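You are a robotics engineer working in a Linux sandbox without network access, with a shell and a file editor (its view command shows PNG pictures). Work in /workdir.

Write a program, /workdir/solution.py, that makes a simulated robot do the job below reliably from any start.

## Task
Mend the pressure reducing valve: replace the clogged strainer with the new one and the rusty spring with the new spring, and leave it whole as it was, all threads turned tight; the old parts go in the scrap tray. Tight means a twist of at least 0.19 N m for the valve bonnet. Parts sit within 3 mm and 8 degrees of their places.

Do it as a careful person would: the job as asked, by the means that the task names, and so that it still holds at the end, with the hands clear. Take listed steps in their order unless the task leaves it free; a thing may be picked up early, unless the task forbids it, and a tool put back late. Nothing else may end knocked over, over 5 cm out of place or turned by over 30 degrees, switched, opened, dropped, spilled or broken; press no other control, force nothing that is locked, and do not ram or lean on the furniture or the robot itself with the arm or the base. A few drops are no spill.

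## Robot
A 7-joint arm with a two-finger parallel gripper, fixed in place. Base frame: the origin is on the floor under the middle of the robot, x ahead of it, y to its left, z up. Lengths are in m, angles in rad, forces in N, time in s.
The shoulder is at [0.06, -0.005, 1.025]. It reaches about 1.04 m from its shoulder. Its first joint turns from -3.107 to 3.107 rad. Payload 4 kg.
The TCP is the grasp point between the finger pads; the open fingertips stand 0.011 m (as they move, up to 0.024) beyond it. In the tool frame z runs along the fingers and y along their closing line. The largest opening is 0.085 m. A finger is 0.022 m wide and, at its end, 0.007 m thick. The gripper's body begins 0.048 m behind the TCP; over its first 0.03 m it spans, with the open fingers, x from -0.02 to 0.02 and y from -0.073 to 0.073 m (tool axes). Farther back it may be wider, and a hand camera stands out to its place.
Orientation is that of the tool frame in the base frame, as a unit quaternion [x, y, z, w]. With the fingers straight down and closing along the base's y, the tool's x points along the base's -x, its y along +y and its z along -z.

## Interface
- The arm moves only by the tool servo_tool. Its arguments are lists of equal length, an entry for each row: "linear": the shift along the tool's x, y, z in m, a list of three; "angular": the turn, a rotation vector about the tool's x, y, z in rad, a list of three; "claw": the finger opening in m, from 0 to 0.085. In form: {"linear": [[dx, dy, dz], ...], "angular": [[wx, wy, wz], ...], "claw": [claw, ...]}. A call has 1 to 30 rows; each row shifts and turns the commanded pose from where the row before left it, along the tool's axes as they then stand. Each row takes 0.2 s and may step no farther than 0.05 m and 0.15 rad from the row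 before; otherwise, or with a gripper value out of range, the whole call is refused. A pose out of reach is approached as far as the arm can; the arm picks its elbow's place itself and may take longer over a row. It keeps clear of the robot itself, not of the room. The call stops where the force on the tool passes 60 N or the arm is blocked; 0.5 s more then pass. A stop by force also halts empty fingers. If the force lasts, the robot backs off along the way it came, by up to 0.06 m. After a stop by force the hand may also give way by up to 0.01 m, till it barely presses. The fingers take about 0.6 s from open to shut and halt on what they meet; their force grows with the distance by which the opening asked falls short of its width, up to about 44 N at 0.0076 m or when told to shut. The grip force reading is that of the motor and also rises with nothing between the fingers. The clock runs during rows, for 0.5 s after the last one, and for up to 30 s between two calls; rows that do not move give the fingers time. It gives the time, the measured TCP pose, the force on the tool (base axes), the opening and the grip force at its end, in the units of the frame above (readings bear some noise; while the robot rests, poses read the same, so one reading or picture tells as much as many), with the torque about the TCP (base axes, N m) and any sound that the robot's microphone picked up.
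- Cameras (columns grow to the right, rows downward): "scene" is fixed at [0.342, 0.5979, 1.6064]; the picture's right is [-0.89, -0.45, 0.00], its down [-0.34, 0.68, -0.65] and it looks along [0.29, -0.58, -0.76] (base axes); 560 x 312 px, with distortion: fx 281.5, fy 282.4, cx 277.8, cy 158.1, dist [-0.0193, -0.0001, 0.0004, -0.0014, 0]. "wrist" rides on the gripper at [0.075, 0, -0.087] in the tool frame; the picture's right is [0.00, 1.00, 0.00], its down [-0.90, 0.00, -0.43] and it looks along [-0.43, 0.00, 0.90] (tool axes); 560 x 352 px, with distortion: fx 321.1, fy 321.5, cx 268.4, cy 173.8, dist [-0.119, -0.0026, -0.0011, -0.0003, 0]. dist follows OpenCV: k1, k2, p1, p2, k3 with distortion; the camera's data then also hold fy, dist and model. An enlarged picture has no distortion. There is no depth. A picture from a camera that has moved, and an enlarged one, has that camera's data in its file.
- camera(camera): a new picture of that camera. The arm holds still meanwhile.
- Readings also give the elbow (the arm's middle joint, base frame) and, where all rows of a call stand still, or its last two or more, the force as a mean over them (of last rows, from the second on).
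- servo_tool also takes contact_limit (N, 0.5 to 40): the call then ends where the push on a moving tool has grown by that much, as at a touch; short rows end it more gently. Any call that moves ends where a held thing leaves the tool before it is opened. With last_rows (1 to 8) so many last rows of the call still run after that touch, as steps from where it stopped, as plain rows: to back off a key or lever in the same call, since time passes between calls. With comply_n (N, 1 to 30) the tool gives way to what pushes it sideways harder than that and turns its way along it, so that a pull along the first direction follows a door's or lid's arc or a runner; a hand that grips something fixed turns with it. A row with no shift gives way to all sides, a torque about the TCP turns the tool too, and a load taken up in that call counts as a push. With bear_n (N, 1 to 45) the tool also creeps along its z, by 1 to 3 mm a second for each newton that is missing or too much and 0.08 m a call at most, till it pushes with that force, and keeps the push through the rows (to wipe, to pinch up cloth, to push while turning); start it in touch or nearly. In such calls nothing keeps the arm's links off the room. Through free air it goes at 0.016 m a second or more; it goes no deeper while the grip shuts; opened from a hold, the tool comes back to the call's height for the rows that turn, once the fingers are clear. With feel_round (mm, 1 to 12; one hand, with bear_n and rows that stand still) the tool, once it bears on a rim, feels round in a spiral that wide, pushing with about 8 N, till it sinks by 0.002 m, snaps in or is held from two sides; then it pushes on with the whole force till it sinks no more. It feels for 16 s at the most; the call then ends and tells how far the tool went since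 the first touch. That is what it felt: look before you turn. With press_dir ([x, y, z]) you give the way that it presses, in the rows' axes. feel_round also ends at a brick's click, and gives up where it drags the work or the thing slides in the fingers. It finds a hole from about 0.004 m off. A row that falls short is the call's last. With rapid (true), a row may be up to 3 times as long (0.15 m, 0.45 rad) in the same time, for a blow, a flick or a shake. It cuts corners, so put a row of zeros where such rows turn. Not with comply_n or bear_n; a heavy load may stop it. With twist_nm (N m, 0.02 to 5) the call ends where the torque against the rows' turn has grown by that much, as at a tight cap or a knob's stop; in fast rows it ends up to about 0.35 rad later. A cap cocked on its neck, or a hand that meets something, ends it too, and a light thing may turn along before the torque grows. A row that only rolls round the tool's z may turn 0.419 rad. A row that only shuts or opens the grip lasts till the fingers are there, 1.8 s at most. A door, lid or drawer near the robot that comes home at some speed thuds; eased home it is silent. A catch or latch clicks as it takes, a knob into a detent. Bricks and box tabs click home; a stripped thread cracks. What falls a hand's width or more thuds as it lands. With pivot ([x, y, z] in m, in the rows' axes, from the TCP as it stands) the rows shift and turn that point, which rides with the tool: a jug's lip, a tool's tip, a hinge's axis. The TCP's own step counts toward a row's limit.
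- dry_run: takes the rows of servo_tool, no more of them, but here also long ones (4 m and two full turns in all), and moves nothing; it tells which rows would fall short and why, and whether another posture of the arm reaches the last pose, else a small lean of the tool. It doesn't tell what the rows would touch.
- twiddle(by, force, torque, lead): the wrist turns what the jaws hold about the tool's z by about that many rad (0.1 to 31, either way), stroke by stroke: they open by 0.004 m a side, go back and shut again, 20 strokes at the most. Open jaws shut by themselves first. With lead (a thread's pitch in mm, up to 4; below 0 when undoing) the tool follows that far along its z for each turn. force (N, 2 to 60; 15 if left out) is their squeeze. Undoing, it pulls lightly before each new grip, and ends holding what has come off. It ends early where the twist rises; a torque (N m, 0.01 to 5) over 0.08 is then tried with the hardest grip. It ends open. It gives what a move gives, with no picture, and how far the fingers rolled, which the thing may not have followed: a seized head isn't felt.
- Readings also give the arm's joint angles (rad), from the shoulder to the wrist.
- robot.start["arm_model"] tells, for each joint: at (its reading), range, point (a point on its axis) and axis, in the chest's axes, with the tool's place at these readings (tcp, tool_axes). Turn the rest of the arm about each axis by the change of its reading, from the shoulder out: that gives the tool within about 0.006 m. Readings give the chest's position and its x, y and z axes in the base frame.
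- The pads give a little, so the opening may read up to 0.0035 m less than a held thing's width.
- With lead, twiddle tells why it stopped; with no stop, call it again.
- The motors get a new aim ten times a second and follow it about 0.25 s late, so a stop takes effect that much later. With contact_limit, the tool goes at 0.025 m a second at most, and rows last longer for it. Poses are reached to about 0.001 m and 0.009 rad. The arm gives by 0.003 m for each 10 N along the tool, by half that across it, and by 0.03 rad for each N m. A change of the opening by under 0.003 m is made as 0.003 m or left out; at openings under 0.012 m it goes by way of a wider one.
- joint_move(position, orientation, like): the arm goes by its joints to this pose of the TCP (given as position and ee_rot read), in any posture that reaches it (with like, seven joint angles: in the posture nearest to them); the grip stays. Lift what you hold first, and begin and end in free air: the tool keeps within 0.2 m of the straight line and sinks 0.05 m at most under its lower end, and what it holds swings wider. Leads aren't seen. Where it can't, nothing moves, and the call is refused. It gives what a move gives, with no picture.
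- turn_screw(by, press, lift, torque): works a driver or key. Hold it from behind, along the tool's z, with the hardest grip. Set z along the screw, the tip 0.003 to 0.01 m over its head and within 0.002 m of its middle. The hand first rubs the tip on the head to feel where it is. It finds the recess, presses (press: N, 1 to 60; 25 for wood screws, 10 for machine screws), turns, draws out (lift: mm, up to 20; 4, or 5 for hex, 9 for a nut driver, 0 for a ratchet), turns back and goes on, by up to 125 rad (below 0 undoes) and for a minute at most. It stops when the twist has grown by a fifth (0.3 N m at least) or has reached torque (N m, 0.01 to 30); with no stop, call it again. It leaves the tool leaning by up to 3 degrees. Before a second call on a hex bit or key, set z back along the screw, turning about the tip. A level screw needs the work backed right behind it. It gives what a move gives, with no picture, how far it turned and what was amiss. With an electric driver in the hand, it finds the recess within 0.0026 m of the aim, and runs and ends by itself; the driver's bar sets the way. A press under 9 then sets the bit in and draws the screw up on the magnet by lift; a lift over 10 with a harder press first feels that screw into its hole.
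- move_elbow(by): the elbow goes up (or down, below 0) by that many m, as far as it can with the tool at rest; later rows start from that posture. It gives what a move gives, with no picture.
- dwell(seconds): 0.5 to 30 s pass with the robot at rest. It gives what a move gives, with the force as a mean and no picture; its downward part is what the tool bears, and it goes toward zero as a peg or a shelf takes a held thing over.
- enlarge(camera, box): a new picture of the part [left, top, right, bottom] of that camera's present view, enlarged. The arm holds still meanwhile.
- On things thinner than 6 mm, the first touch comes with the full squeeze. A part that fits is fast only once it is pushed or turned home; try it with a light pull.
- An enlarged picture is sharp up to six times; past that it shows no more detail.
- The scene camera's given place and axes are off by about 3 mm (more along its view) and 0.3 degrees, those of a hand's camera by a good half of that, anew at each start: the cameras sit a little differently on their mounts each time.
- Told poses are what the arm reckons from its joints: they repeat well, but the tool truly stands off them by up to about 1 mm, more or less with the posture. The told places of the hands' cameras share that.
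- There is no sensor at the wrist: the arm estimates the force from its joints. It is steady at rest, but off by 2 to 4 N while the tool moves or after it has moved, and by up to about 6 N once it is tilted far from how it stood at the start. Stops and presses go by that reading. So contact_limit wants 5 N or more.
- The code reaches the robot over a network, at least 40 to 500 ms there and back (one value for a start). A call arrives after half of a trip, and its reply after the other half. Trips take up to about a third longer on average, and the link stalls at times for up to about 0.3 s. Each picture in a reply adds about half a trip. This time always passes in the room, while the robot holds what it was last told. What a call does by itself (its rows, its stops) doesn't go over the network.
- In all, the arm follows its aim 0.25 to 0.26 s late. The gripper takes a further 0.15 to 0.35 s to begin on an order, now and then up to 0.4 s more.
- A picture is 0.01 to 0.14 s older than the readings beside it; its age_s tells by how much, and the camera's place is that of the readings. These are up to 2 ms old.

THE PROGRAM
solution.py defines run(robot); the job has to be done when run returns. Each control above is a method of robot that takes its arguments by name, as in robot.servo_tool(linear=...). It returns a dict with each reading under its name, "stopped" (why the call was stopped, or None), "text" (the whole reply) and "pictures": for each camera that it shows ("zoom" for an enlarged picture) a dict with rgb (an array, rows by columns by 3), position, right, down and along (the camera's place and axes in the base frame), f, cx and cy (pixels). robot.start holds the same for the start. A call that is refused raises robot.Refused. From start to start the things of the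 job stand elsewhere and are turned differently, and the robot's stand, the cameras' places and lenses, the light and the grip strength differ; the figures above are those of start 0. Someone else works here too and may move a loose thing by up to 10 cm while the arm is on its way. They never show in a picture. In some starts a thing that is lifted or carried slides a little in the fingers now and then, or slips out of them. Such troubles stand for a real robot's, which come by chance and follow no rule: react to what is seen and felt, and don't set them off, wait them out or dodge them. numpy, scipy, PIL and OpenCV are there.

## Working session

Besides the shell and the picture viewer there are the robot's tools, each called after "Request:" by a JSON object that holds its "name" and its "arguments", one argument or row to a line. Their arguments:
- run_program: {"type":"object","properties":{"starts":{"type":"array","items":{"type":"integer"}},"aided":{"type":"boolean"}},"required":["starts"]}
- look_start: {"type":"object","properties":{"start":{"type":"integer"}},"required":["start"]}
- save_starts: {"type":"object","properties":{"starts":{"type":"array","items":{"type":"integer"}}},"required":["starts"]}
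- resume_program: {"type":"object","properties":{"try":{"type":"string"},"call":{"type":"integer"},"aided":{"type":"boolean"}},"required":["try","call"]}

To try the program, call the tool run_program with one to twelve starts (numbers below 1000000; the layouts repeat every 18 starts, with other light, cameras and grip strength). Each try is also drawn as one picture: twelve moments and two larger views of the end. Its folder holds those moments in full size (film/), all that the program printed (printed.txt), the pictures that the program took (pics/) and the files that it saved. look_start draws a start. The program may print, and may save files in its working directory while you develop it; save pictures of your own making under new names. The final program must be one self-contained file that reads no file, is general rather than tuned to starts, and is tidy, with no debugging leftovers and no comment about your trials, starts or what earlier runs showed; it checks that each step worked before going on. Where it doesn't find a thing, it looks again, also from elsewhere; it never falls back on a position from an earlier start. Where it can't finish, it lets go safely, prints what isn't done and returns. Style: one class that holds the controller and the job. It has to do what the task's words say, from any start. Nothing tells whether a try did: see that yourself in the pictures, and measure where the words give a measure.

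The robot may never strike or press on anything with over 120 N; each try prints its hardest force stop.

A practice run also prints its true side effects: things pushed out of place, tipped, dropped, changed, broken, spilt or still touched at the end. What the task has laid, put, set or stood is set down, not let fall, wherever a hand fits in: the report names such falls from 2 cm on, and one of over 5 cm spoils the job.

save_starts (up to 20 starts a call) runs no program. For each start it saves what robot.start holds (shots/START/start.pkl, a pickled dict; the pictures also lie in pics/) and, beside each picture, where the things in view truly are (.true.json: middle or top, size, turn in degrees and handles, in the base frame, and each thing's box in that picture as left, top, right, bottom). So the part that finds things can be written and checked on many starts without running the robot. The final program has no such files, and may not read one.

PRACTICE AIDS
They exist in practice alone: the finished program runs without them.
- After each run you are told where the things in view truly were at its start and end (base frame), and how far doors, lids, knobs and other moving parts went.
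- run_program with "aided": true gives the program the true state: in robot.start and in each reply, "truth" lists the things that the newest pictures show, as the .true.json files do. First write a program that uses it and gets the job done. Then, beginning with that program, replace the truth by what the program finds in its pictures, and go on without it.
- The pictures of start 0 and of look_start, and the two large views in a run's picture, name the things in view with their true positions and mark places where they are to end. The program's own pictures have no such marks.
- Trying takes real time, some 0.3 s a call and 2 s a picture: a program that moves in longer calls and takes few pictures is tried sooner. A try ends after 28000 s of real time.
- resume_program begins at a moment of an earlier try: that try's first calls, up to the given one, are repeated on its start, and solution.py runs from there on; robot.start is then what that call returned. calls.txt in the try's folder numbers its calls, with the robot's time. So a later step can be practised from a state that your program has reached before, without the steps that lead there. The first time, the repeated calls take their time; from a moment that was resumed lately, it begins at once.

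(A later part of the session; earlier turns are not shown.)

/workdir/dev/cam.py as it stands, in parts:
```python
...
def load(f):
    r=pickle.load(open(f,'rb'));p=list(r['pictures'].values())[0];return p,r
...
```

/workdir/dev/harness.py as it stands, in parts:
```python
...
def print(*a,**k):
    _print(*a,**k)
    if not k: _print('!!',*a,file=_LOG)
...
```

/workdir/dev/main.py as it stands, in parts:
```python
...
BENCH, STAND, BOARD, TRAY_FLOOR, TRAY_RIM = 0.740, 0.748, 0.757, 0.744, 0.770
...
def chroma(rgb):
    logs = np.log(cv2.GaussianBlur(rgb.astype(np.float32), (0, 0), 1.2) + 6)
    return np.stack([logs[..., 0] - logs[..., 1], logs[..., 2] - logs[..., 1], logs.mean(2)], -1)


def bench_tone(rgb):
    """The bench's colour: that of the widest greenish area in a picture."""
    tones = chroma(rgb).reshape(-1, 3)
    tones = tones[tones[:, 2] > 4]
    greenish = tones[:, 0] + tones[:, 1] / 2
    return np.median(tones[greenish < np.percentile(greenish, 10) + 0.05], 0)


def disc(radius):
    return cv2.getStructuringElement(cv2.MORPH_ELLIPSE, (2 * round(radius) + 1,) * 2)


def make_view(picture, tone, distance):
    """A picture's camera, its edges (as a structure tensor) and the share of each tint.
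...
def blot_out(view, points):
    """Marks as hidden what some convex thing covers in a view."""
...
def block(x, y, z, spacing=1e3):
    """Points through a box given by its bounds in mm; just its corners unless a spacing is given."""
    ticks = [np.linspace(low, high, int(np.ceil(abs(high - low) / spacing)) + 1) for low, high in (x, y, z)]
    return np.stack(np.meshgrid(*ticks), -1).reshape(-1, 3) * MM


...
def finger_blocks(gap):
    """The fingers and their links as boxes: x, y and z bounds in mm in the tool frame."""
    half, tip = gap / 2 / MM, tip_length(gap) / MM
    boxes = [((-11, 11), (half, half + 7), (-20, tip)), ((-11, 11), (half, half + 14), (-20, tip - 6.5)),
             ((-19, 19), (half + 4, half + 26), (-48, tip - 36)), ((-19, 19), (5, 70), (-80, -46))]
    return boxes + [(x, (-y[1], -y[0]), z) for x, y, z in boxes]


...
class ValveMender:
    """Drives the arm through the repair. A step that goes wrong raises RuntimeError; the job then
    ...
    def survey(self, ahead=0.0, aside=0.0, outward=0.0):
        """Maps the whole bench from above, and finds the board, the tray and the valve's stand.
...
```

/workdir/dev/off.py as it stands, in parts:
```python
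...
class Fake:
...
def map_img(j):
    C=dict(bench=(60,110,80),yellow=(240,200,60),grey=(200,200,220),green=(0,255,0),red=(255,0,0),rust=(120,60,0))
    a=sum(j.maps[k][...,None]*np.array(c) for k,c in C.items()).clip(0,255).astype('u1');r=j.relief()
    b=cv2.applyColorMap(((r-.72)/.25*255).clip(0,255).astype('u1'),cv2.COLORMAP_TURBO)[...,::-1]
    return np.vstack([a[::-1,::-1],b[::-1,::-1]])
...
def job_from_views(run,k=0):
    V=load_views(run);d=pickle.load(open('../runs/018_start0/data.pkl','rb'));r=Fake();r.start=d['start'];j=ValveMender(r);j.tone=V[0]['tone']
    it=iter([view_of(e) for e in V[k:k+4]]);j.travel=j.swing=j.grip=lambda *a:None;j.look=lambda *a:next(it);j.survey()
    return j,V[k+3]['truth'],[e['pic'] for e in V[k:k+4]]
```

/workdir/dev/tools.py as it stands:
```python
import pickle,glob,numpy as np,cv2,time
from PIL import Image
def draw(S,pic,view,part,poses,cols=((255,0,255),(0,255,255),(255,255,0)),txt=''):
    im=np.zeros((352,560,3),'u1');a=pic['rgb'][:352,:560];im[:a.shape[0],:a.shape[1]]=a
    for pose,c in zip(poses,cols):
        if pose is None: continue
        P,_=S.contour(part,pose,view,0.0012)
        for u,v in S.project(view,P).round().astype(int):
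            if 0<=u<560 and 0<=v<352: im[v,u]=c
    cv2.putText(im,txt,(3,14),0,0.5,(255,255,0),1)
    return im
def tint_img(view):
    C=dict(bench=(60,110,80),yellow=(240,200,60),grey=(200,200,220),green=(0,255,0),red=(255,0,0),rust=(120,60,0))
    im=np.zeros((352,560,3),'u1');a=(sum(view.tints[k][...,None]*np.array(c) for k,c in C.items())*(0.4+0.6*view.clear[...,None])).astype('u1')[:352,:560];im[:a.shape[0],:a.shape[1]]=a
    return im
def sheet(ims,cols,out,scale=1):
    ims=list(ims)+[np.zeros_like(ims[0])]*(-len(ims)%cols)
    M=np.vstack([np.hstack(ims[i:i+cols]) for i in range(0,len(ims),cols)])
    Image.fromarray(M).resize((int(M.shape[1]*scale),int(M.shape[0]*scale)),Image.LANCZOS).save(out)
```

```bash
cd /workdir; cat dev/harness.py; cat dev/off.py; cat dev/ed.py; ls runs/047_start154 runs/046_start154; cat runs/047_start154/log.txt | head -60
```

```text
# ---- practice harness (not part of the solution) ----
import pickle as _pk, time as _tm, traceback as _tb, io as _io
_LOG=open('log.txt','w')
def _log(*a): print(*a,file=_LOG);_LOG.flush()
def _r(x,k=1000): return np.round(np.array(x,float)*k,1).tolist()
class _Robot:
    def __init__(s,r): s._r=r;s.start=r.start;s.Refused=r.Refused;s.T={};s.n=0;s.pic=None;s.t=0;s.note(r.start);s.job=None;s.carry=0
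    def note(s,o):
        for t in o.get('truth',[]): s.T[t['name']]=t
        s.t=o.get('time',s.t);s.gf=max(getattr(s,'gf',0) if 'gf' in s.__dict__ else 0,o.get('grip_force',0))
    def __getattr__(s,name):
        def call(**kw):
            try: o=getattr(s._r,name)(**kw)
            except s.Refused as e: _log('    REFUSED',name,str(e)[:200]);raise
            s.n+=1;s.note(o)
            if name=='enlarge': s.pic=o['pictures']['zoom']
            if o.get('stopped') or o.get('sound'): _log('    #%d %s stop:'%(s.n,name),str(o.get('stopped'))[11:45],'F',o.get('force'),'M',o.get('moment'),'z',o.get('position',[0]*3)[2],s.job and s.job.held and ('foot est %.1f'%(1e3*(o['position'][2]+s.job.held_pose().foot[2]-s.job.position[2])),s.T.get(s.job.held.name,{}).get('foot_top_z')),o.get('sound') or '')
            if name=='dry_run' and 'every row' not in o['text']: _log('    dry',o['text'][:200])
            return o
        return call
def _err(j,part,pose):
    t=j.robot.T.get(part.name)
    if pose is None: return 'None'
    s='at %s tilt %.0f'%(_r(middle(part,pose)),tilt_of(pose)/DEG)
    return s+(' err %s truetilt %s'%(_r(middle(part,pose)-t['centre']),t.get('tilt')) if t and 'centre' in t else '')
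_SAVED=[]
def _wrap(name,after=None,before=True):
    f=getattr(ValveMender,name)
    def g(j,*a,**k):
        if before: _log('#%d t%.0f %s'%(j.robot.n,j.robot.t,name),*[x.name for x in a if isinstance(x,Part)])
        t0=_tm.process_time();o=f(j,*a,**k)
        if after: _log('  #%d %s: %s'%(j.robot.n,name,after(j,o,*a),)+(' cpu %.0f'%(_tm.process_time()-t0) if _tm.process_time()-t0>4 else ''))
        return o
    setattr(ValveMender,name,g)
for _n in ('remove','install','move_aside','recover','retighten','find'): _wrap(_n)
_wrap('survey',lambda j,o,*a:' '.join('%s %s %.0f'%(n,_r(s.centre-j.robot.T[n]['centre'][:2]),(s.angle/DEG-j.robot.T[n]['yaw']+45)%90-45) if s and n in j.robot.T else n+str(s and _r(s.centre)) for n,s in (('spares board',j.board),('scrap tray',j.tray),('reducing valve stand',j.stand))),False)
_wrap('calibrate',lambda j,o:'%s off %s'%(_r(j.valve),_r(j.lens_offset)),False)
_wrap('watch',lambda j,o,part,*a:'%s %.2f %s'%(part.name,o[0],_err(j,part,o[1]) if part is not BODY else _r(o[1].foot)),False)
_wrap('inspect',lambda j,o,part,place:'%s near %s %.2f %s'%(part.name,_r(place[:2]),o[0],_err(j,part,o[1])),False)
_wrap('candidates',lambda j,o,part:'%s %d %s true %s'%(part.name,len(o),[_r(p[:2]) for p in o[:4]],j.robot.T.get(part.name,{}).get('centre')),False)
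_wrap('see_in_hand',lambda j,o,*a:' | '.join('%.2f %s %.0f'%(m,_r(middle(j.held,p)[::2]),pitch_of(p.axis)/DEG) for m,p in o)+' true %s gap %.1f'%(_th(j),j.reply['finger_gap']*1e3),False)
def _th(j):
    t=j.robot.T.get(j.held.name)
    return t and (_r(((t['centre']-j.position)@j.axes)[::2]),t['tilt'])
_wrap('check_hold',lambda j,o:_err(j,j.held,j.held_pose()),False)
_wrap('plan_grasp',lambda j,o,part:o and 'turn %.0f lean %.0f depth %.1f open %.0f'%(wrap(o[1]-bearing_of(o[0].foot))/DEG,o[2]/DEG,o[3]*1e3,o[4]*1e3),False)
_wrap('plan_spot',lambda j,o,*a:'%s turn %.0f lean %.0f'%(_r(o[1]),turn_of(o[0])/DEG,o[0].lean/DEG),False)
_let_go=ValveMender.let_go
def _lg(j):
    _log('  let_go',_err(j,j.held,j.held_pose()),'F',j.reply['force']);_let_go(j)
ValveMender.let_go=_lg
_look=ValveMender.look
def _lk(j,*a,**k):
    v=_look(j,*a,**k);p=dict(j.robot.pic);p['rgb']=cv2.imencode('.png',p['rgb'])[1]
    _SAVED.append(dict(n=j.robot.n,pic=p,eye=v.eye.copy(),scale=v.scale,clear=np.packbits(v.clear>0),tone=j.tone,truth=dict(j.robot.T),pos=j.position,axes=j.axes));return v
ValveMender.look=_lk
_print=print
def print(*a,**k):
    _print(*a,**k)
    if not k: _print('!!',*a,file=_LOG)
def run(robot):
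    r=_Robot(robot);t0=_tm.process_time()
    try: r.job=ValveMender(r);r.job.run()
    except Exception: _log(_tb.format_exc());_print(_tb.format_exc()[-600:])
    _log('cpu',_tm.process_time()-t0)
    for n,t in r.T.items():
        if 'centre' in t: _log('END',n,t['centre'],t.get('tilt'))
    _pk.dump(_SAVED,open('views.pkl','wb'))
_follow=ValveMender.follow
def _mv(j,way,*a,**k):
    s=j.stance();o=_follow(j,way,*a,**k)
    if o and way and (not j.arrived(way[-1]) or j.contorted()):
        f=lambda s:'%s h%.0f l%.0f'%(np.round(s.position*1e3).astype(int).tolist(),s.heading/DEG,s.lean/DEG)
        _log('    #%d short: from %s to %s got %s q %s'%(j.robot.n,f(s),f(way[-1]),f(j.stance()),np.round(j.reply['joint angles'],2).tolist()))
    return o
ValveMender.follow=_mv
_roll=ValveMender.roll
def _rl(j,angle,*a,**k):
    o=_roll(j,angle,*a,**k)
    if angle<-0.5 and j.claw==0: _log('   undo %.2f got %.2f M %s'%(angle,o,j.reply['moment'][2]))
    if 0<angle<0.11: _LOG.write(' %.2f/%s'%(j.reply['moment'][2],j.robot.T.get('valve bonnet',{}).get('yaw')))
    return o
ValveMender.roll=_rl
_wrap('tighten',lambda j,o,*a:'grip %s %s stand %s'%(j.robot.gf,j.robot.T.get('valve bonnet'),j.robot.T.get('reducing valve stand',{}).get('yaw')),False)
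def _plain(x):
    if isinstance(x,Part): return ('Part',x.name)
    if isinstance(x,(Pose,Slab,Stance)): return (type(x).__name__,)+tuple(x)
    if isinstance(x,dict): return {_plain(k):_plain(v) for k,v in x.items()}
    if isinstance(x,(list,set)): return [_plain(v) for v in x]
    return x
_ND=[0]
def _dump(j,tag):
    d={k:_plain(v) for k,v in j.__dict__.items() if k not in('robot','troubles','overview','lens','reply','maps')}
    d['maps']={k:(v*255).astype('u1') for k,v in j.maps.items()};d['reply']={k:v for k,v in j.reply.items() if k!='pictures'};d['lens']=dict(j.lens)
    import gzip;_pk.dump(d,gzip.open('state_%s.pkl.gz'%tag,'wb'))
_recover=ValveMender.recover
def _rc(j,*a):
    if _ND[0]<8: _ND[0]+=1;_dump(j,j.robot.n)
    return _recover(j,*a)
ValveMender.recover=_rc

DROP=0.0;SEED=3;MAXDROP=3
_RNG=[];_PLAN=[None]
_follow2=ValveMender.follow;_close=ValveMender.close_on
def _co(j,*a):
    _close(j,*a)
    if not _RNG: _RNG.append(np.random.default_rng(int(abs(j.robot.start['position'][0]*1e4+j.robot.start['position'][1]*1e5))+SEED))
    g=_RNG[0];_PLAN[0]=g.uniform(0.015,0.035) if len(_RNG)<=MAXDROP and g.random()<DROP else None
ValveMender.close_on=_co
def _dr(j,way,**k):
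    if j.held and _PLAN[0] and not k and way:
        P=np.array([j.position]+[s.position for s in way]);d=np.cumsum(np.linalg.norm(np.diff(P,axis=0),axis=1))
        if d[-1]<_PLAN[0]: _PLAN[0]-=d[-1]
        else:
            n=int(np.searchsorted(d,_PLAN[0]));at=way[n]._replace(position=P[n+1]-unit(P[n+1]-P[n])*(d[n]-_PLAN[0]));_PLAN[0]=None
            _follow2(j,way[:n]+[at]);_RNG.append(0)
            print('INJECTED drop of',j.held.name,'at',_r(j.held_pose().foot-[*j.valve,0.74]))
            j.robot.servo_tool(linear=[[0,0,0]],angular=[[0,0,0]],claw=[j.held.width+0.006])
            j.robot.servo_tool(linear=[(UP*0.015@j.axes).tolist()]*3,angular=[[0,0,0]]*3,claw=[j.held.width+0.006]*3)
            j.servo(linear=[[0,0,0]]*5,angular=[[0,0,0]]*5,claw=[0.0]*5)
            return _follow2(j,way[n:])
    return _follow2(j,way,**k)
ValveMender.follow=_dr
_wrap('plan_pinch',lambda j,o,part,s:'%s shift %s h%.0f l%.0f w%.0f'%(part.name,_r(s),o[0].heading/DEG,o[0].lean/DEG,o[1]*1e3),False)

_check=ValveMender.check_stack
def _cs(j):
    o=_check(j);t=j.robot.T.get(j.topmost().name)
    _log('  STACK',j.topmost().name,'off',_r(o[:2]),'drift',_r(j.drift[:2]),'valve',_r(j.valve),'true',t and t['centre'][:2]);return o
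ValveMender.check_stack=_cs
# offline fake job from saved survey data
from tools import *
import main as S
from main import *
class Fake:
    Refused=Exception
def job_from(f):
    d=pickle.load(open(f,'rb'));D=d['pics'];r=Fake();r.start=d['start']
    j=ValveMender(r);j.tone=bench_tone(D[1]['pic']['rgb']);T={}
    for e in D[:5]:
        for t in e['truth']: T[t['name']]=t
    j.overview=[];pics=[]
    for e in D[1:5]:
        v=make_view(e['pic'],j.tone,e['pic']['position'][2]-BENCH)
        R=Rotation.from_quat(e['rot']).as_matrix()
        for b in finger_blocks(e['gap']): blot_out(v,np.array(e['pos'])+block(*b)@R.T)
        j.overview.append(v);pics.append(e['pic'])
    j.travel=j.swing=j.grip=lambda *a:None;it=iter(list(j.overview));j.look=lambda *a:next(it)
    j.survey()
    return j,T,pics
FILES=sorted(glob.glob('../runs/01[89]_start*/data.pkl'))
PARTS={p.name:p for p in (OLD_STRAINER,NEW_STRAINER,OLD_SPRING,NEW_SPRING,CARTRIDGE,PLATE,BONNET,BODY)}
def unplain(x):
    if isinstance(x,tuple) and x and isinstance(x[0],str):
        return PARTS[x[1]] if x[0]=='Part' else getattr(S,x[0])(*x[1:])
    if isinstance(x,dict): return {unplain(k):unplain(v) for k,v in x.items()}
    if isinstance(x,list): return [unplain(v) for v in x]
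    return x
def job_state(f):
    import gzip;d=pickle.load(gzip.open(f));j=ValveMender.__new__(ValveMender);j.__dict__.update({k:unplain(v) for k,v in d.items()})
    j.maps={k:v.astype(np.float32)/255 for k,v in j.maps.items()};j.can_travel=lambda *a:True;return j
def map_img(j):
    C=dict(bench=(60,110,80),yellow=(240,200,60),grey=(200,200,220),green=(0,255,0),red=(255,0,0),rust=(120,60,0))
    a=sum(j.maps[k][...,None]*np.array(c) for k,c in C.items()).clip(0,255).astype('u1');r=j.relief()
    b=cv2.applyColorMap(((r-.72)/.25*255).clip(0,255).astype('u1'),cv2.COLORMAP_TURBO)[...,::-1]
    return np.vstack([a[::-1,::-1],b[::-1,::-1]])
def load_views(run):
    V=pickle.load(open(run+'/views.pkl','rb'))
    for e in V: e['pic']['rgb']=cv2.imdecode(e['pic']['rgb'],1)
    return V
def view_of(e):
    v=make_view(e['pic'],e['tone'],e['pic']['f']/e['scale']);v.eye=e['eye'].copy()
    v.clear=np.unpackbits(e['clear'])[:v.clear.size].reshape(v.clear.shape).astype(np.float32);return v

def job_from_views(run,k=0):
    V=load_views(run);d=pickle.load(open('../runs/018_start0/data.pkl','rb'));r=Fake();r.start=d['start'];j=ValveMender(r);j.tone=V[0]['tone']
    it=iter([view_of(e) for e in V[k:k+4]]);j.travel=j.swing=j.grip=lambda *a:None;j.look=lambda *a:next(it);j.survey()
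    return j,V[k+3]['truth'],[e['pic'] for e in V[k:k+4]]
class Ed:
    def __init__(s,f='/workdir/dev/main.py'): s.f=f;s.s=open(f).read()
    def rep(s,a,b,n=1):
        assert s.s.count(a)==n,(s.s.count(a),a)
        s.s=s.s.replace(a,b)
    def func(s,name,new):
        "replace a def (top-level or method) by new text"
        import re
        m=list(re.finditer(r'^( *)def %s\('%name,s.s,re.M));assert len(m)>=1,name
        m=m[0];ind=len(m.group(1));lines=s.s[m.start():].split('\n');k=1
        while k<len(lines) and (not lines[k].strip() or len(lines[k])-len(lines[k].lstrip())>ind): k+=1
        while not lines[k-1].strip(): k-=1
        end=m.start()+len('\n'.join(lines[:k]))
        s.s=s.s[:m.start()]+new.strip('\n')+s.s[end:] if new.strip() else s.s[:m.start()]+s.s[end:].lstrip('\n')
    def save(s):
        compile(s.s,s.f,'exec');open(s.f,'w').write(s.s)
        open('/workdir/solution.py','w').write(open('/workdir/dev/main.py').read()+open('/workdir/dev/harness.py').read())
runs/046_start154:
calls.txt
film
film.png
pics
printed.txt
solution.py

runs/047_start154:
calls.txt
film
film.png
log.txt
pics
printed.txt
solution.py
views.pkl
  #10 survey: spares board [-41.5, 28.0] -0 scrap tray [-2.2, 4.0] -1 reducing valve standNone
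  #19 survey: spares board [6.0, 5.5] 0 scrap tray [-2.2, 2.5] -0 reducing valve standNone
  #28 survey: spares board [-41.5, 25.8] -1 scrap tray [-1.5, 4.0] 0 reducing valve stand [375.0, -571.8] 0
    REFUSED servo_tool row 1 steps farther than a row can; nothing moved
ROW [0.2893 0.3492 0.0392] [ 0.0038 -0.0015  0.4239] 4 Stance(position=array([ 0.6393, -0.2732,  1.0758]), heading=np.float64(-0.2829466897510413), lean=np.float64(0.0005640129124921996)) [-0.438, 1.037, 0.133, 0.045, -0.126, 2.059, 0.164] [0.6393, -0.2732, 1.0758]   File "solution.py", line 961, in calibrate
    self.travel(Stance(point - heading(bearing) * back, bearing + turn, 0.0))
  File "solution.py", line 776, in travel
    if self.follow(way[1:]) and not self.contorted():
  File "solution.py", line 1778, in _dr
    return _follow2(j,way,**k)
  File "solution.py", line 1727, in _mv
    s=j.stance();o=_follow(j,way,*a,**k)
  File "solution.py", line 729, in follow
    return all(self.servo(**self.rows(stances[k:k + 30]), **guard) for k in range(0, len(stances), 30))
  File "solution.py", line 729, in <genexpr>
    return all(self.servo(**self.rows(stances[k:k + 30]), **guard) for k in range(0, len(stances), 30))
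  File "solution.py", line 1792, in _s2
    _log('ROW',np.round(k['linear'][0],4),np.round(k['angular'][0],4),len(k['linear']),j.stance(),j.reply['joint angles'],j.reply['position'],''.join(_tb.format_stack()[-7:]));raise

!! 81 s: row 1 steps farther than a row can; nothing moved
    REFUSED joint_move it found no way there; nothing moved
    #30 short: from [639, -273, 1076] h-16 l0 to [800, -450, 1140] h0 l26 got [642, -277, 1077] h-16 l1 q [-0.44, 1.04, 0.13, 0.02, -0.13, 2.06, 0.18]
    REFUSED joint_move it found no way there; nothing moved
    #32 short: from [642, -276, 1077] h-16 l1 to [800, -170, 1140] h0 l26 got [763, -193, 1125] h-3 l21 q [-0.3, 1.0, 0.49, 0.02, -0.57, 1.78, 0.22]
    REFUSED joint_move it found no way there; nothing moved
    #36 short: from [800, 110, 1140] h0 l25 to [800, 390, 1140] h0 l26 got [798, 156, 1139] h0 l26 q [0.27, 0.98, 0.9, 0.04, -0.78, 1.69, -0.21]
  #38 survey: spares board [-41.5, 28.0] -1 scrap tray [-3.7, 4.0] 0 reducing valve stand [376.8, -571.0] -0
    REFUSED servo_tool row 1 steps farther than a row can; nothing moved
ROW [0.2872 0.3453 0.0368] [ 0.003 -0.003  0.424] 4 Stance(position=array([ 0.6401, -0.2775,  1.0729]), heading=np.float64(-0.28295025158635306), lean=np.float64(0.002544055568889796)) [-0.447, 1.054, -0.033, 0.023, 0.037, 2.063, 0.164] [0.6401, -0.2775, 1.0729]   File "solution.py", line 961, in calibrate
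    self.travel(Stance(point - heading(bearing) * back, bearing + turn, 0.0))
  File "solution.py", line 776, in travel
    if self.follow(way[1:]) and not self.contorted():
  File "solution.py", line 1778, in _dr
    return _follow2(j,way,**k)
  File "solution.py", line 1727, in _mv
    s=j.stance();o=_follow(j,way,*a,**k)
  File "solution.py", line 729, in follow
    return all(self.servo(**self.rows(stances[k:k + 30]), **guard) for k in range(0, len(stances), 30))
  File "solution.py", line 729, in <genexpr>
    return all(self.servo(**self.rows(stances[k:k + 30]), **guard) for k in range(0, len(stances), 30))
  File "solution.py", line 1792, in _s2
    _log('ROW',np.round(k['linear'][0],4),np.round(k['angular'][0],4),len(k['linear']),j.stance(),j.reply['joint angles'],j.reply['position'],''.join(_tb.format_stack()[-7:]));raise

!! 106 s: row 1 steps farther than a row can; nothing moved
    REFUSED joint_move it found no way there; nothing moved
    #40 short: from [640, -278, 1073] h-16 l0 to [802, -450, 1140] h0 l26 got [641, -278, 1073] h-16 l0 q [-0.45, 1.05, -0.03, 0.02, 0.04, 2.06, 0.17]
    REFUSED joint_move it found no way there; nothing moved
    #42 short: from [641, -279, 1073] h-16 l0 to [802, -170, 1140] h0 l26 got [747, -205, 1116] h-6 l18 q [-0.32, 1.0, 0.27, 0.02, -0.33, 1.82, 0.2]
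    REFUSED joint_move it found no way there; nothing moved
    #46 short: from [802, 110, 1140] h0 l26 to [802, 390, 1140] h-0 l26 got [800, 144, 1139] h0 l26 q [0.26, 0.98, 1.01, 0.04, -0.9, 1.69, -0.18]
  #48 survey: spares board [-5.2, 5.5] 0 scrap tray [-5.2, 3.3] 0 reducing valve stand [377.5, -571.0] -0
    REFUSED servo_tool row 1 steps farther than a row can; nothing moved
ROW [0.2862 0.3456 0.0432] [ 0.0055 -0.0085  0.4258] 3 Stance(position=array([ 0.6402, -0.2777,  1.0755]), heading=np.float64(-0.28099026418474987), lean=np.float64(0.007062177836422615)) [-0.445, 1.042, 0.007, 0.038, -0.002, 2.053, 0.169] [0.6402, -0.2777, 1.0755]   File "solution.py", line 961, in calibrate
    self.travel(Stance(point - heading(bearing) * back, bearing + turn, 0.0))
  File "solution.py", line 776, in travel
    if self.follow(way[1:]) and not self.contorted():
  File "solution.py", line 1778, in _dr
    return _follow2(j,way,**k)
  File "solution.py", line 1727, in _mv
    s=j.stance();o=_follow(j,way,*a,**k)
```

```bash
cd /workdir/dev; cat > d1.py <<'EOF'
from off import *
j,T,pics=job_from_views('../runs/047_start154',0)
print(j.tone)
a=np.vstack([np.hstack([p['rgb'] for p in pics[:2]]),np.hstack([p['rgb'] for p in pics[2:]])])
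cv2.imwrite('a.png',a[...,::-1]);print(a.shape)
cv2.imwrite('b.png',map_img(j)[...,::-1])
EOF
python d1.py
```

```text
[ 0.021873   -0.27110815  5.4250984 ]
(700, 1120, 3)
```

View /workdir/dev/a.png

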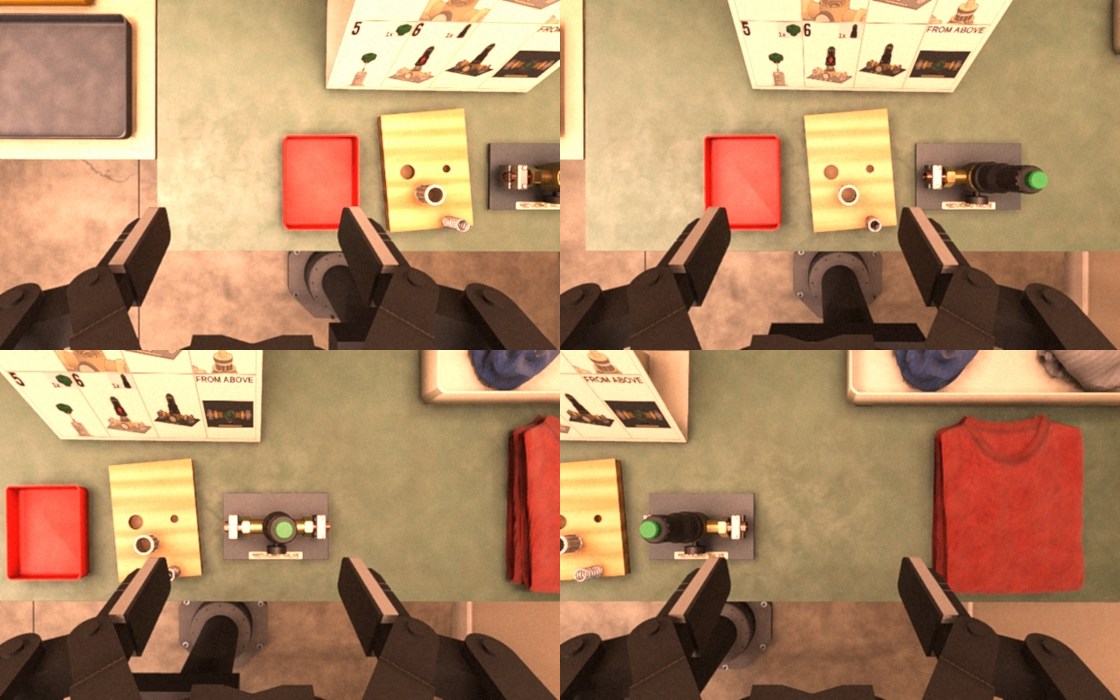

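View /workdir/dev/b.png

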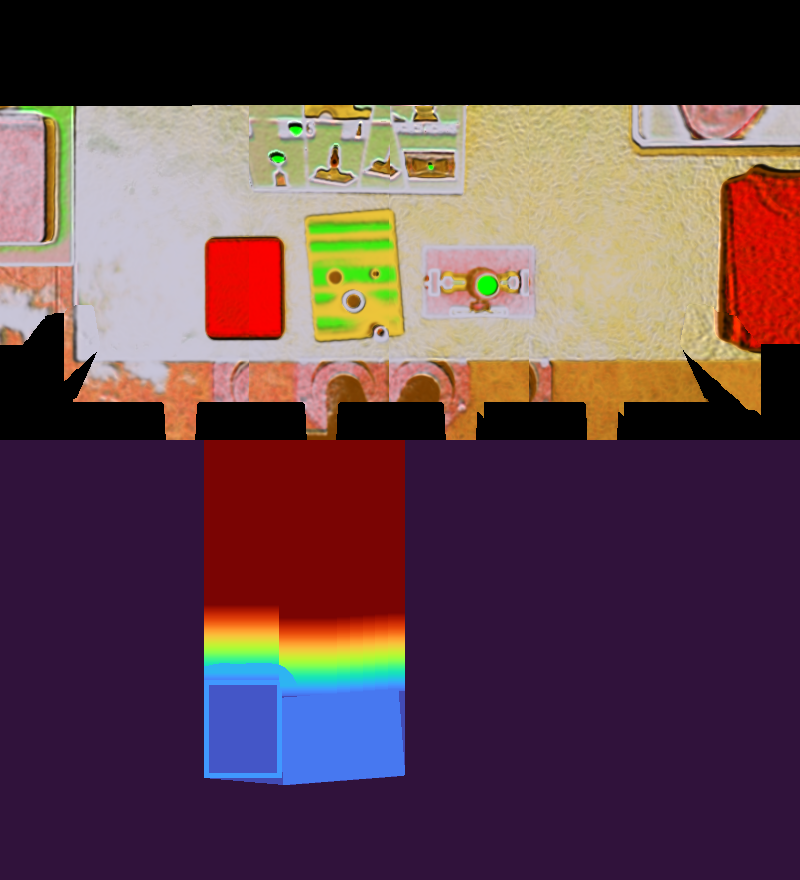

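```bash
cd /workdir/dev; ls ../runs/046_start153/pics | head -12; cat ../runs/046_start153/pics/$(ls ../runs/046_start153/pics | grep zoom.json | head -1); head -14 ../runs/046_start153/calls.txt | cut -c1-200; cat tools.py | head -30; ls ../shots | wc -l; nproc
```

```text
000_scene.json
000_scene.png
000_wrist.json
000_wrist.png
004_zoom.json
004_zoom.png
007_zoom.json
007_zoom.png
009_zoom.json
009_zoom.png
012_zoom.json
012_zoom.png
{"position": [0.5299, -0.4515, 1.25], "right": [0.0022, -1.0, -0.0026], "down": [-1.0, -0.0022, -0.0023], "along": [0.0023, 0.0026, -1.0], "f": 240.0, "cx": 256.0, "cy": 169.1, "age_s": 0.038}1 7.8 s joint_move
2 11.4 s joint_move
3 11.4 s enlarge
4 14.2 s joint_move
5 14.2 s enlarge
6 17.9 s joint_move
7 18.0 s enlarge
8 20.8 s joint_move
9 20.9 s enlarge
10 24.3 s joint_move
11 28.7 s servo_tool
12 28.8 s enlarge
13 33.5 s servo_tool
14 33.5 s enlarge
import pickle,glob,numpy as np,cv2,time
from PIL import Image
def draw(S,pic,view,part,poses,cols=((255,0,255),(0,255,255),(255,255,0)),txt=''):
    im=np.zeros((352,560,3),'u1');a=pic['rgb'][:352,:560];im[:a.shape[0],:a.shape[1]]=a
    for pose,c in zip(poses,cols):
        if pose is None: continue
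        P,_=S.contour(part,pose,view,0.0012)
        for u,v in S.project(view,P).round().astype(int):
            if 0<=u<560 and 0<=v<352: im[v,u]=c
    cv2.putText(im,txt,(3,14),0,0.5,(255,255,0),1)
    return im
def tint_img(view):
    C=dict(bench=(60,110,80),yellow=(240,200,60),grey=(200,200,220),green=(0,255,0),red=(255,0,0),rust=(120,60,0))
    im=np.zeros((352,560,3),'u1');a=(sum(view.tints[k][...,None]*np.array(c) for k,c in C.items())*(0.4+0.6*view.clear[...,None])).astype('u1')[:352,:560];im[:a.shape[0],:a.shape[1]]=a
    return im
def sheet(ims,cols,out,scale=1):
    ims=list(ims)+[np.zeros_like(ims[0])]*(-len(ims)%cols)
    M=np.vstack([np.hstack(ims[i:i+cols]) for i in range(0,len(ims),cols)])
    Image.fromarray(M).resize((int(M.shape[1]*scale),int(M.shape[0]*scale)),Image.LANCZOS).save(out)
18
2
```

```bash
cd /workdir/dev; cat > surv.py <<'EOF'
from off import *
import json,os,re
RUNS=sorted(r for r in glob.glob('../runs/0*_start1[0-9][0-9]') if int(r.split('/')[-1][:3]) not in (43,47) and os.path.exists(r+'/pics'))
_seen={}
for r in RUNS: _seen.setdefault(int(r.split('start')[-1]),r)
RUNS=[_seen[k] for k in sorted(_seen)]
def pics_of(run,k0=0,n=4):
    out=[]
    for f in sorted(glob.glob(run+'/pics/*_zoom.png'),key=lambda f:int(os.path.basename(f).split('_')[0]))[k0:k0+n]:
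        p=json.load(open(f[:-3]+'json'));p['rgb']=cv2.imread(f)[...,::-1].copy();p['n']=int(os.path.basename(f).split('_')[0]);out.append(p)
    return out
MOUNT=np.column_stack([[0,1,0],[-0.9026,0,-0.4305],[-0.4305,0,0.9026]])
def hand_of(p):
    C=np.column_stack([p['right'],p['down'],p['along']]);A=Rotation.from_matrix(C@MOUNT.T).as_matrix()
    return np.array(p['position'])-A@[0.075,0,-0.087],A
def job_of(pics,tone):
    d=pickle.load(open('../runs/018_start0/data.pkl','rb'));r=Fake();r.start=d['start'];j=ValveMender(r);j.tone=tone
    views=[]
    for p in pics:
        v=make_view(p,tone,p['position'][2]-BENCH);pos,A=hand_of(p)
        for b in finger_blocks(0.085): blot_out(v,pos+block(*b)@A.T)
        views.append(v)
    it=iter(views);j.travel=j.swing=j.grip=lambda *a:None;j.look=lambda *a:next(it);j.survey();return j
EOF
cat > d2.py <<'EOF'
from surv import *
def tone2(rgbs):
    tones=np.vstack([chroma(rgb)[cv2.dilate(rgb.max(2),disc(3))<240] for rgb in rgbs])
    tones=tones[tones[:,2]>4]
    g=tones[:,0]+tones[:,1]/2
    return np.median(tones[g<np.percentile(g,10)+0.05],0)
print(len(RUNS))
for r in RUNS:
    P=pics_of(r)
    if len(P)<4: print(r,'few');continue
    print(r[8:],P[0]['rgb'].shape,np.round(P[0]['position'][1],2),np.round(bench_tone(P[0]['rgb']),2),np.round(tone2([P[0]['rgb']]),2),np.round(tone2([p['rgb'] for p in P]),2),'sat %.2f'%np.mean([np.mean(p['rgb'].max(2)>250) for p in P]))
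EOF
python d2.py
```

```text
55
036_start100 (350, 560, 3) -0.45 [-0.07 -0.27  4.84] [-0.07 -0.27  4.84] [-0.08 -0.26  4.87] sat 0.04
036_start101 (350, 560, 3) 0.39 [-0.1  -0.13  5.04] [-0.1  -0.13  5.04] [-0.1  -0.19  4.85] sat 0.03
036_start102 (350, 560, 3) 0.39 [-0.13 -0.11  5.09] [-0.13 -0.11  5.09] [-0.12 -0.14  4.93] sat 0.06
036_start103 (350, 560, 3) -0.45 [-0.16 -0.17  5.04] [-0.16 -0.17  5.04] [-0.17 -0.17  5.  ] sat 0.10
036_start104 (350, 560, 3) 0.39 [-0.13 -0.1   5.03] [-0.13 -0.11  5.03] [-0.12 -0.15  4.85] sat 0.02
036_start105 (350, 560, 3) 0.39 [-0.12 -0.15  4.96] [-0.12 -0.15  4.95] [-0.11 -0.18  4.8 ] sat 0.02
036_start106 (350, 560, 3) 0.39 [-0.15 -0.1   5.19] [-0.15 -0.1   5.17] [-0.14 -0.14  4.96] sat 0.06
036_start107 (350, 560, 3) 0.39 [-0.08 -0.21  5.  ] [-0.08 -0.21  5.  ] [-0.07 -0.25  4.86] sat 0.02
036_start108 (350, 560, 3) -0.45 [-0.11 -0.18  4.81] [-0.11 -0.18  4.81] [-0.12 -0.17  4.85] sat 0.00
036_start109 (350, 560, 3) -0.45 [-0.13 -0.19  4.9 ] [-0.13 -0.19  4.9 ] [-0.14 -0.19  4.82] sat 0.01
038_start110 (350, 560, 3) -0.45 [-0.12 -0.17  4.92] [-0.12 -0.17  4.92] [-0.13 -0.16  4.95] sat 0.05
038_start111 (350, 560, 3) -0.45 [-0.07 -0.19  4.82] [-0.07 -0.19  4.82] [-0.08 -0.19  4.77] sat 0.00
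038_start112 (350, 560, 3) -0.45 [-0.12 -0.22  4.86] [-0.12 -0.22  4.86] [-0.13 -0.21  4.83] sat 0.00
038_start113 (350, 560, 3) -0.45 [-0.09 -0.23  4.68] [-0.09 -0.23  4.68] [-0.1  -0.22  4.7 ] sat 0.00
038_start114 (350, 560, 3) 0.39 [-0.13 -0.12  4.98] [-0.13 -0.12  4.98] [-0.12 -0.17  4.85] sat 0.00
038_start115 (350, 560, 3) 0.39 [-0.15 -0.2   5.09] [-0.15 -0.2   5.09] [-0.14 -0.24  4.94] sat 0.01
038_start116 (350, 560, 3) 0.39 [-0.13 -0.1   5.11] [-0.13 -0.1   5.11] [-0.12 -0.16  4.89] sat 0.03
038_start117 (350, 560, 3) 0.39 [-0.1  -0.18  5.16] [-0.1  -0.18  5.15] [-0.1  -0.22  4.91] sat 0.08
038_start118 (350, 560, 3) 0.39 [-0.11 -0.14  5.11] [-0.11 -0.14  5.11] [-0.11 -0.19  4.92] sat 0.00
042_start119 (350, 560, 3) 0.39 [-0.13 -0.12  5.22] [-0.13 -0.12  5.19] [-0.13 -0.18  5.02] sat 0.07
042_start120 (350, 560, 3) 0.39 [-0.12 -0.17  5.04] [-0.12 -0.17  5.04] [-0.11 -0.21  4.9 ] sat 0.01
042_start121 (350, 560, 3) 0.39 [-0.14 -0.12  5.12] [-0.14 -0.13  5.1 ] [-0.13 -0.16  4.96] sat 0.09
042_start122 (350, 560, 3) 0.39 [-0.06 -0.19  5.15] [-0.06 -0.18  5.14] [-0.05 -0.23  5.05] sat 0.07
042_start123 (350, 560, 3) -0.45 [-0.12 -0.18  4.8 ] [-0.12 -0.18  4.8 ] [-0.13 -0.18  4.85] sat 0.01
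042_start124 (350, 560, 3) 0.39 [-0.04 -0.15  5.02] [-0.04 -0.15  5.02] [-0.03 -0.19  4.86] sat 0.02
042_start125 (350, 560, 3) 0.39 [-0.14 -0.21  5.  ] [-0.14 -0.21  5.  ] [-0.12 -0.23  4.86] sat 0.03
042_start126 (350, 560, 3) -0.45 [-0.15 -0.17  4.83] [-0.15 -0.17  4.83] [-0.16 -0.17  4.82] sat 0.00
042_start127 (350, 560, 3) 0.39 [-0.07 -0.22  5.27] [-0.07 -0.22  5.25] [-0.06 -0.26  5.09] sat 0.14
042_start128 (350, 560, 3) 0.39 [-0.06 -0.13  5.18] [-0.07 -0.13  5.16] [-0.06 -0.18  5.02] sat 0.11
042_start129 (350, 560, 3) -0.45 [-0.13 -0.17  5.01] [-0.13 -0.17  5.01] [-0.14 -0.17  5.  ] sat 0.06
042_start130 (350, 560, 3) -0.45 [-0.05 -0.27  4.81] [-0.05 -0.27  4.81] [-0.06 -0.27  4.81] sat 0.03
045_start131 (350, 560, 3) 0.39 [-0.09 -0.17  5.15] [-0.09 -0.17  5.15] [-0.09 -0.23  4.92] sat 0.05
045_start132 (350, 560, 3) -0.45 [-0.09 -0.2   4.92] [-0.09 -0.2   4.92] [-0.09 -0.2   4.84] sat 0.00
045_start133 (350, 560, 3) -0.45 [-0.06 -0.23  5.17] [-0.06 -0.23  5.16] [-0.07 -0.22  5.13] sat 0.09
045_start134 (350, 560, 3) -0.45 [-0.04 -0.24  4.79] [-0.04 -0.24  4.79] [-0.05 -0.23  4.82] sat 0.03
045_start135 (350, 560, 3) -0.45 [-0.07 -0.22  4.75] [-0.07 -0.22  4.75] [-0.08 -0.22  4.72] sat 0.00
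045_start136 (350, 560, 3) 0.39 [-0.13 -0.17  5.09] [-0.13 -0.17  5.09] [-0.12 -0.22  5.02] sat 0.09
045_start137 (350, 560, 3) -0.45 [-0.06 -0.24  4.89] [-0.06 -0.24  4.89] [-0.07 -0.24  4.9 ] sat 0.00
045_start138 (350, 560, 3) -0.45 [-0.09 -0.21  4.92] [-0.09 -0.21  4.92] [-0.1  -0.21  4.9 ] sat 0.05
045_start139 (350, 560, 3) 0.39 [-0.09 -0.2   5.01] [-0.09 -0.2   5.01] [-0.07 -0.21  4.79] sat 0.04
045_start140 (350, 560, 3) -0.45 [-0.1  -0.2   4.92] [-0.1  -0.2   4.92] [-0.11 -0.19  4.94] sat 0.04
045_start141 (350, 560, 3) -0.45 [-0.08 -0.23  4.85] [-0.08 -0.23  4.85] [-0.09 -0.23  4.8 ] sat 0.00
045_start142 (350, 560, 3) -0.45 [-0.13 -0.19  4.95] [-0.13 -0.19  4.95] [-0.14 -0.19  4.94] sat 0.01
046_start143 (350, 560, 3) 0.39 [-0.08 -0.23  4.92] [-0.08 -0.23  4.92] [-0.06 -0.25  4.74] sat 0.00
046_start144 (350, 560, 3) 0.39 [-0.1  -0.18  4.86] [-0.1  -0.18  4.86] [-0.09 -0.23  4.7 ] sat 0.00
046_start145 (350, 560, 3) 0.39 [-0.09 -0.2   5.15] [-0.09 -0.2   5.13] [-0.08 -0.25  4.96] sat 0.12
046_start146 (350, 560, 3) 0.39 [-0.1  -0.18  5.  ] [-0.1  -0.18  4.99] [-0.09 -0.22  4.85] sat 0.04
046_start147 (350, 560, 3) -0.45 [-0.06 -0.26  4.98] [-0.06 -0.26  4.98] [-0.07 -0.26  4.99] sat 0.06
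046_start148 (350, 560, 3) 0.39 [-0.08 -0.25  4.9 ] [-0.08 -0.25  4.9 ] [-0.07 -0.28  4.76] sat 0.00
046_start149 (350, 560, 3) 0.39 [-0.09 -0.22  5.05] [-0.09 -0.22  5.05] [-0.09 -0.25  4.79] sat 0.02
046_start150 (350, 560, 3) 0.39 [-0.17 -0.16  4.93] [-0.17 -0.16  4.93] [-0.16 -0.18  4.78] sat 0.00
046_start151 (350, 560, 3) -0.45 [-0.11 -0.18  5.08] [-0.11 -0.18  5.08] [-0.12 -0.18  5.03] sat 0.05
046_start152 (350, 560, 3) -0.45 [-0.07 -0.22  5.  ] [-0.07 -0.22  5.  ] [-0.08 -0.22  5.03] sat 0.07
046_start153 (350, 560, 3) -0.45 [-0.15 -0.15  5.08] [-0.15 -0.15  5.08] [-0.16 -0.15  5.01] sat 0.05
046_start154 (350, 560, 3) 0.39 [ 0.02 -0.27  5.43] [ 0.15 -0.34  5.13] [ 0.16 -0.36  4.98] sat 0.19
```

Request:
{"name": "save_starts", "arguments": {
  "starts": [5000,5001,5002,5003,5004,5005,5006,5007,5008,5009,5010,5011,5012,5013,5014,5015,5016,5017,5018,5019]
}}

```text
shots/5000: start.pkl, pics/000_scene.true.json, pics/000_wrist.true.json
shots/5001: start.pkl, pics/000_scene.true.json, pics/000_wrist.true.json
shots/5002: start.pkl, pics/000_scene.true.json, pics/000_wrist.true.json
shots/5003: start.pkl, pics/000_scene.true.json, pics/000_wrist.true.json
shots/5004: start.pkl, pics/000_scene.true.json, pics/000_wrist.true.json
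shots/5005: start.pkl, pics/000_scene.true.json, pics/000_wrist.true.json
shots/5006: start.pkl, pics/000_scene.true.json, pics/000_wrist.true.json
shots/5007: start.pkl, pics/000_scene.true.json, pics/000_wrist.true.json
shots/5008: start.pkl, pics/000_scene.true.json, pics/000_wrist.true.json
shots/5009: start.pkl, pics/000_scene.true.json, pics/000_wrist.true.json
shots/5010: start.pkl, pics/000_scene.true.json, pics/000_wrist.true.json
shots/5011: start.pkl, pics/000_scene.true.json, pics/000_wrist.true.json
shots/5012: start.pkl, pics/000_scene.true.json, pics/000_wrist.true.json
shots/5013: start.pkl, pics/000_scene.true.json, pics/000_wrist.true.json
shots/5014: start.pkl, pics/000_scene.true.json, pics/000_wrist.true.json
shots/5015: start.pkl, pics/000_scene.true.json, pics/000_wrist.true.json
shots/5016: start.pkl, pics/000_scene.true.json, pics/000_wrist.true.json
shots/5017: start.pkl, pics/000_scene.true.json, pics/000_wrist.true.json
shots/5018: start.pkl, pics/000_scene.true.json, pics/000_wrist.true.json
shots/5019: start.pkl, pics/000_scene.true.json, pics/000_wrist.true.json
```

```bash
ls /workdir/shots | wc -l; ls /workdir/shots/5000 /workdir/shots/5000/pics
```

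```text
38
/workdir/shots/5000:
pics
start.pkl

/workdir/shots/5000/pics:
000_scene.json
000_scene.png
000_scene.true.json
000_wrist.json
000_wrist.png
000_wrist.true.json
```

Request:
{"name": "save_starts", "arguments": {
  "starts": [5020,5021,5022,5023,5024,5025,5026,5027,5028,5029,5030,5031,5032,5033,5034,5035,5036,5037,5038,5039]
}}

```text
shots/5020: start.pkl, pics/000_scene.true.json, pics/000_wrist.true.json
shots/5021: start.pkl, pics/000_scene.true.json, pics/000_wrist.true.json
shots/5022: start.pkl, pics/000_scene.true.json, pics/000_wrist.true.json
shots/5023: start.pkl, pics/000_scene.true.json, pics/000_wrist.true.json
shots/5024: start.pkl, pics/000_scene.true.json, pics/000_wrist.true.json
shots/5025: start.pkl, pics/000_scene.true.json, pics/000_wrist.true.json
shots/5026: start.pkl, pics/000_scene.true.json, pics/000_wrist.true.json
shots/5027: start.pkl, pics/000_scene.true.json, pics/000_wrist.true.json
shots/5028: start.pkl, pics/000_scene.true.json, pics/000_wrist.true.json
shots/5029: start.pkl, pics/000_scene.true.json, pics/000_wrist.true.json
shots/5030: start.pkl, pics/000_scene.true.json, pics/000_wrist.true.json
shots/5031: start.pkl, pics/000_scene.true.json, pics/000_wrist.true.json
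shots/5032: start.pkl, pics/000_scene.true.json, pics/000_wrist.true.json
shots/5033: start.pkl, pics/000_scene.true.json, pics/000_wrist.true.json
shots/5034: start.pkl, pics/000_scene.true.json, pics/000_wrist.true.json
shots/5035: start.pkl, pics/000_scene.true.json, pics/000_wrist.true.json
shots/5036: start.pkl, pics/000_scene.true.json, pics/000_wrist.true.json
shots/5037: start.pkl, pics/000_scene.true.json, pics/000_wrist.true.json
shots/5038: start.pkl, pics/000_scene.true.json, pics/000_wrist.true.json
shots/5039: start.pkl, pics/000_scene.true.json, pics/000_wrist.true.json
```

Request:
{"name": "save_starts", "arguments": {
  "starts": [5040,5041,5042,5043,5044,5045,5046,5047,5048,5049,5050,5051,5052,5053,5054,5055,5056,5057,5058,5059]
}}

```text
shots/5040: start.pkl, pics/000_scene.true.json, pics/000_wrist.true.json
shots/5041: start.pkl, pics/000_scene.true.json, pics/000_wrist.true.json
shots/5042: start.pkl, pics/000_scene.true.json, pics/000_wrist.true.json
shots/5043: start.pkl, pics/000_scene.true.json, pics/000_wrist.true.json
shots/5044: start.pkl, pics/000_scene.true.json, pics/000_wrist.true.json
shots/5045: start.pkl, pics/000_scene.true.json, pics/000_wrist.true.json
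shots/5046: start.pkl, pics/000_scene.true.json, pics/000_wrist.true.json
shots/5047: start.pkl, pics/000_scene.true.json, pics/000_wrist.true.json
shots/5048: start.pkl, pics/000_scene.true.json, pics/000_wrist.true.json
shots/5049: start.pkl, pics/000_scene.true.json, pics/000_wrist.true.json
shots/5050: start.pkl, pics/000_scene.true.json, pics/000_wrist.true.json
shots/5051: start.pkl, pics/000_scene.true.json, pics/000_wrist.true.json
shots/5052: start.pkl, pics/000_scene.true.json, pics/000_wrist.true.json
shots/5053: start.pkl, pics/000_scene.true.json, pics/000_wrist.true.json
shots/5054: start.pkl, pics/000_scene.true.json, pics/000_wrist.true.json
shots/5055: start.pkl, pics/000_scene.true.json, pics/000_wrist.true.json
shots/5056: start.pkl, pics/000_scene.true.json, pics/000_wrist.true.json
shots/5057: start.pkl, pics/000_scene.true.json, pics/000_wrist.true.json
shots/5058: start.pkl, pics/000_scene.true.json, pics/000_wrist.true.json
shots/5059: start.pkl, pics/000_scene.true.json, pics/000_wrist.true.json
```

Request:
{"name": "save_starts", "arguments": {
  "starts": [5060,5061,5062,5063,5064,5065,5066,5067,5068,5069,5070,5071,5072,5073,5074,5075,5076,5077,5078,5079]
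}}

```text
shots/5060: start.pkl, pics/000_scene.true.json, pics/000_wrist.true.json
shots/5061: start.pkl, pics/000_scene.true.json, pics/000_wrist.true.json
shots/5062: start.pkl, pics/000_scene.true.json, pics/000_wrist.true.json
shots/5063: start.pkl, pics/000_scene.true.json, pics/000_wrist.true.json
shots/5064: start.pkl, pics/000_scene.true.json, pics/000_wrist.true.json
shots/5065: start.pkl, pics/000_scene.true.json, pics/000_wrist.true.json
shots/5066: start.pkl, pics/000_scene.true.json, pics/000_wrist.true.json
shots/5067: start.pkl, pics/000_scene.true.json, pics/000_wrist.true.json
shots/5068: start.pkl, pics/000_scene.true.json, pics/000_wrist.true.json
shots/5069: start.pkl, pics/000_scene.true.json, pics/000_wrist.true.json
shots/5070: start.pkl, pics/000_scene.true.json, pics/000_wrist.true.json
shots/5071: start.pkl, pics/000_scene.true.json, pics/000_wrist.true.json
shots/5072: start.pkl, pics/000_scene.true.json, pics/000_wrist.true.json
shots/5073: start.pkl, pics/000_scene.true.json, pics/000_wrist.true.json
shots/5074: start.pkl, pics/000_scene.true.json, pics/000_wrist.true.json
shots/5075: start.pkl, pics/000_scene.true.json, pics/000_wrist.true.json
shots/5076: start.pkl, pics/000_scene.true.json, pics/000_wrist.true.json
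shots/5077: start.pkl, pics/000_scene.true.json, pics/000_wrist.true.json
shots/5078: start.pkl, pics/000_scene.true.json, pics/000_wrist.true.json
shots/5079: start.pkl, pics/000_scene.true.json, pics/000_wrist.true.json
```

Request:
{"name": "save_starts", "arguments": {
  "starts": [5080,5081,5082,5083,5084,5085,5086,5087,5088,5089,5090,5091,5092,5093,5094,5095,5096,5097,5098,5099]
}}

```text
shots/5080: start.pkl, pics/000_scene.true.json, pics/000_wrist.true.json
shots/5081: start.pkl, pics/000_scene.true.json, pics/000_wrist.true.json
shots/5082: start.pkl, pics/000_scene.true.json, pics/000_wrist.true.json
shots/5083: start.pkl, pics/000_scene.true.json, pics/000_wrist.true.json
shots/5084: start.pkl, pics/000_scene.true.json, pics/000_wrist.true.json
shots/5085: start.pkl, pics/000_scene.true.json, pics/000_wrist.true.json
shots/5086: start.pkl, pics/000_scene.true.json, pics/000_wrist.true.json
shots/5087: start.pkl, pics/000_scene.true.json, pics/000_wrist.true.json
shots/5088: start.pkl, pics/000_scene.true.json, pics/000_wrist.true.json
shots/5089: start.pkl, pics/000_scene.true.json, pics/000_wrist.true.json
shots/5090: start.pkl, pics/000_scene.true.json, pics/000_wrist.true.json
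shots/5091: start.pkl, pics/000_scene.true.json, pics/000_wrist.true.json
shots/5092: start.pkl, pics/000_scene.true.json, pics/000_wrist.true.json
shots/5093: start.pkl, pics/000_scene.true.json, pics/000_wrist.true.json
shots/5094: start.pkl, pics/000_scene.true.json, pics/000_wrist.true.json
shots/5095: start.pkl, pics/000_scene.true.json, pics/000_wrist.true.json
shots/5096: start.pkl, pics/000_scene.true.json, pics/000_wrist.true.json
shots/5097: start.pkl, pics/000_scene.true.json, pics/000_wrist.true.json
shots/5098: start.pkl, pics/000_scene.true.json, pics/000_wrist.true.json
shots/5099: start.pkl, pics/000_scene.true.json, pics/000_wrist.true.json
```

Request:
{"name": "save_starts", "arguments": {
  "starts": [5100,5101,5102,5103,5104,5105,5106,5107,5108,5109,5110,5111,5112,5113,5114,5115,5116,5117,5118,5119]
}}

```text
shots/5100: start.pkl, pics/000_scene.true.json, pics/000_wrist.true.json
shots/5101: start.pkl, pics/000_scene.true.json, pics/000_wrist.true.json
shots/5102: start.pkl, pics/000_scene.true.json, pics/000_wrist.true.json
shots/5103: start.pkl, pics/000_scene.true.json, pics/000_wrist.true.json
shots/5104: start.pkl, pics/000_scene.true.json, pics/000_wrist.true.json
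shots/5105: start.pkl, pics/000_scene.true.json, pics/000_wrist.true.json
shots/5106: start.pkl, pics/000_scene.true.json, pics/000_wrist.true.json
shots/5107: start.pkl, pics/000_scene.true.json, pics/000_wrist.true.json
shots/5108: start.pkl, pics/000_scene.true.json, pics/000_wrist.true.json
shots/5109: start.pkl, pics/000_scene.true.json, pics/000_wrist.true.json
shots/5110: start.pkl, pics/000_scene.true.json, pics/000_wrist.true.json
shots/5111: start.pkl, pics/000_scene.true.json, pics/000_wrist.true.json
shots/5112: start.pkl, pics/000_scene.true.json, pics/000_wrist.true.json
shots/5113: start.pkl, pics/000_scene.true.json, pics/000_wrist.true.json
shots/5114: start.pkl, pics/000_scene.true.json, pics/000_wrist.true.json
shots/5115: start.pkl, pics/000_scene.true.json, pics/000_wrist.true.json
shots/5116: start.pkl, pics/000_scene.true.json, pics/000_wrist.true.json
shots/5117: start.pkl, pics/000_scene.true.json, pics/000_wrist.true.json
shots/5118: start.pkl, pics/000_scene.true.json, pics/000_wrist.true.json
shots/5119: start.pkl, pics/000_scene.true.json, pics/000_wrist.true.json
```

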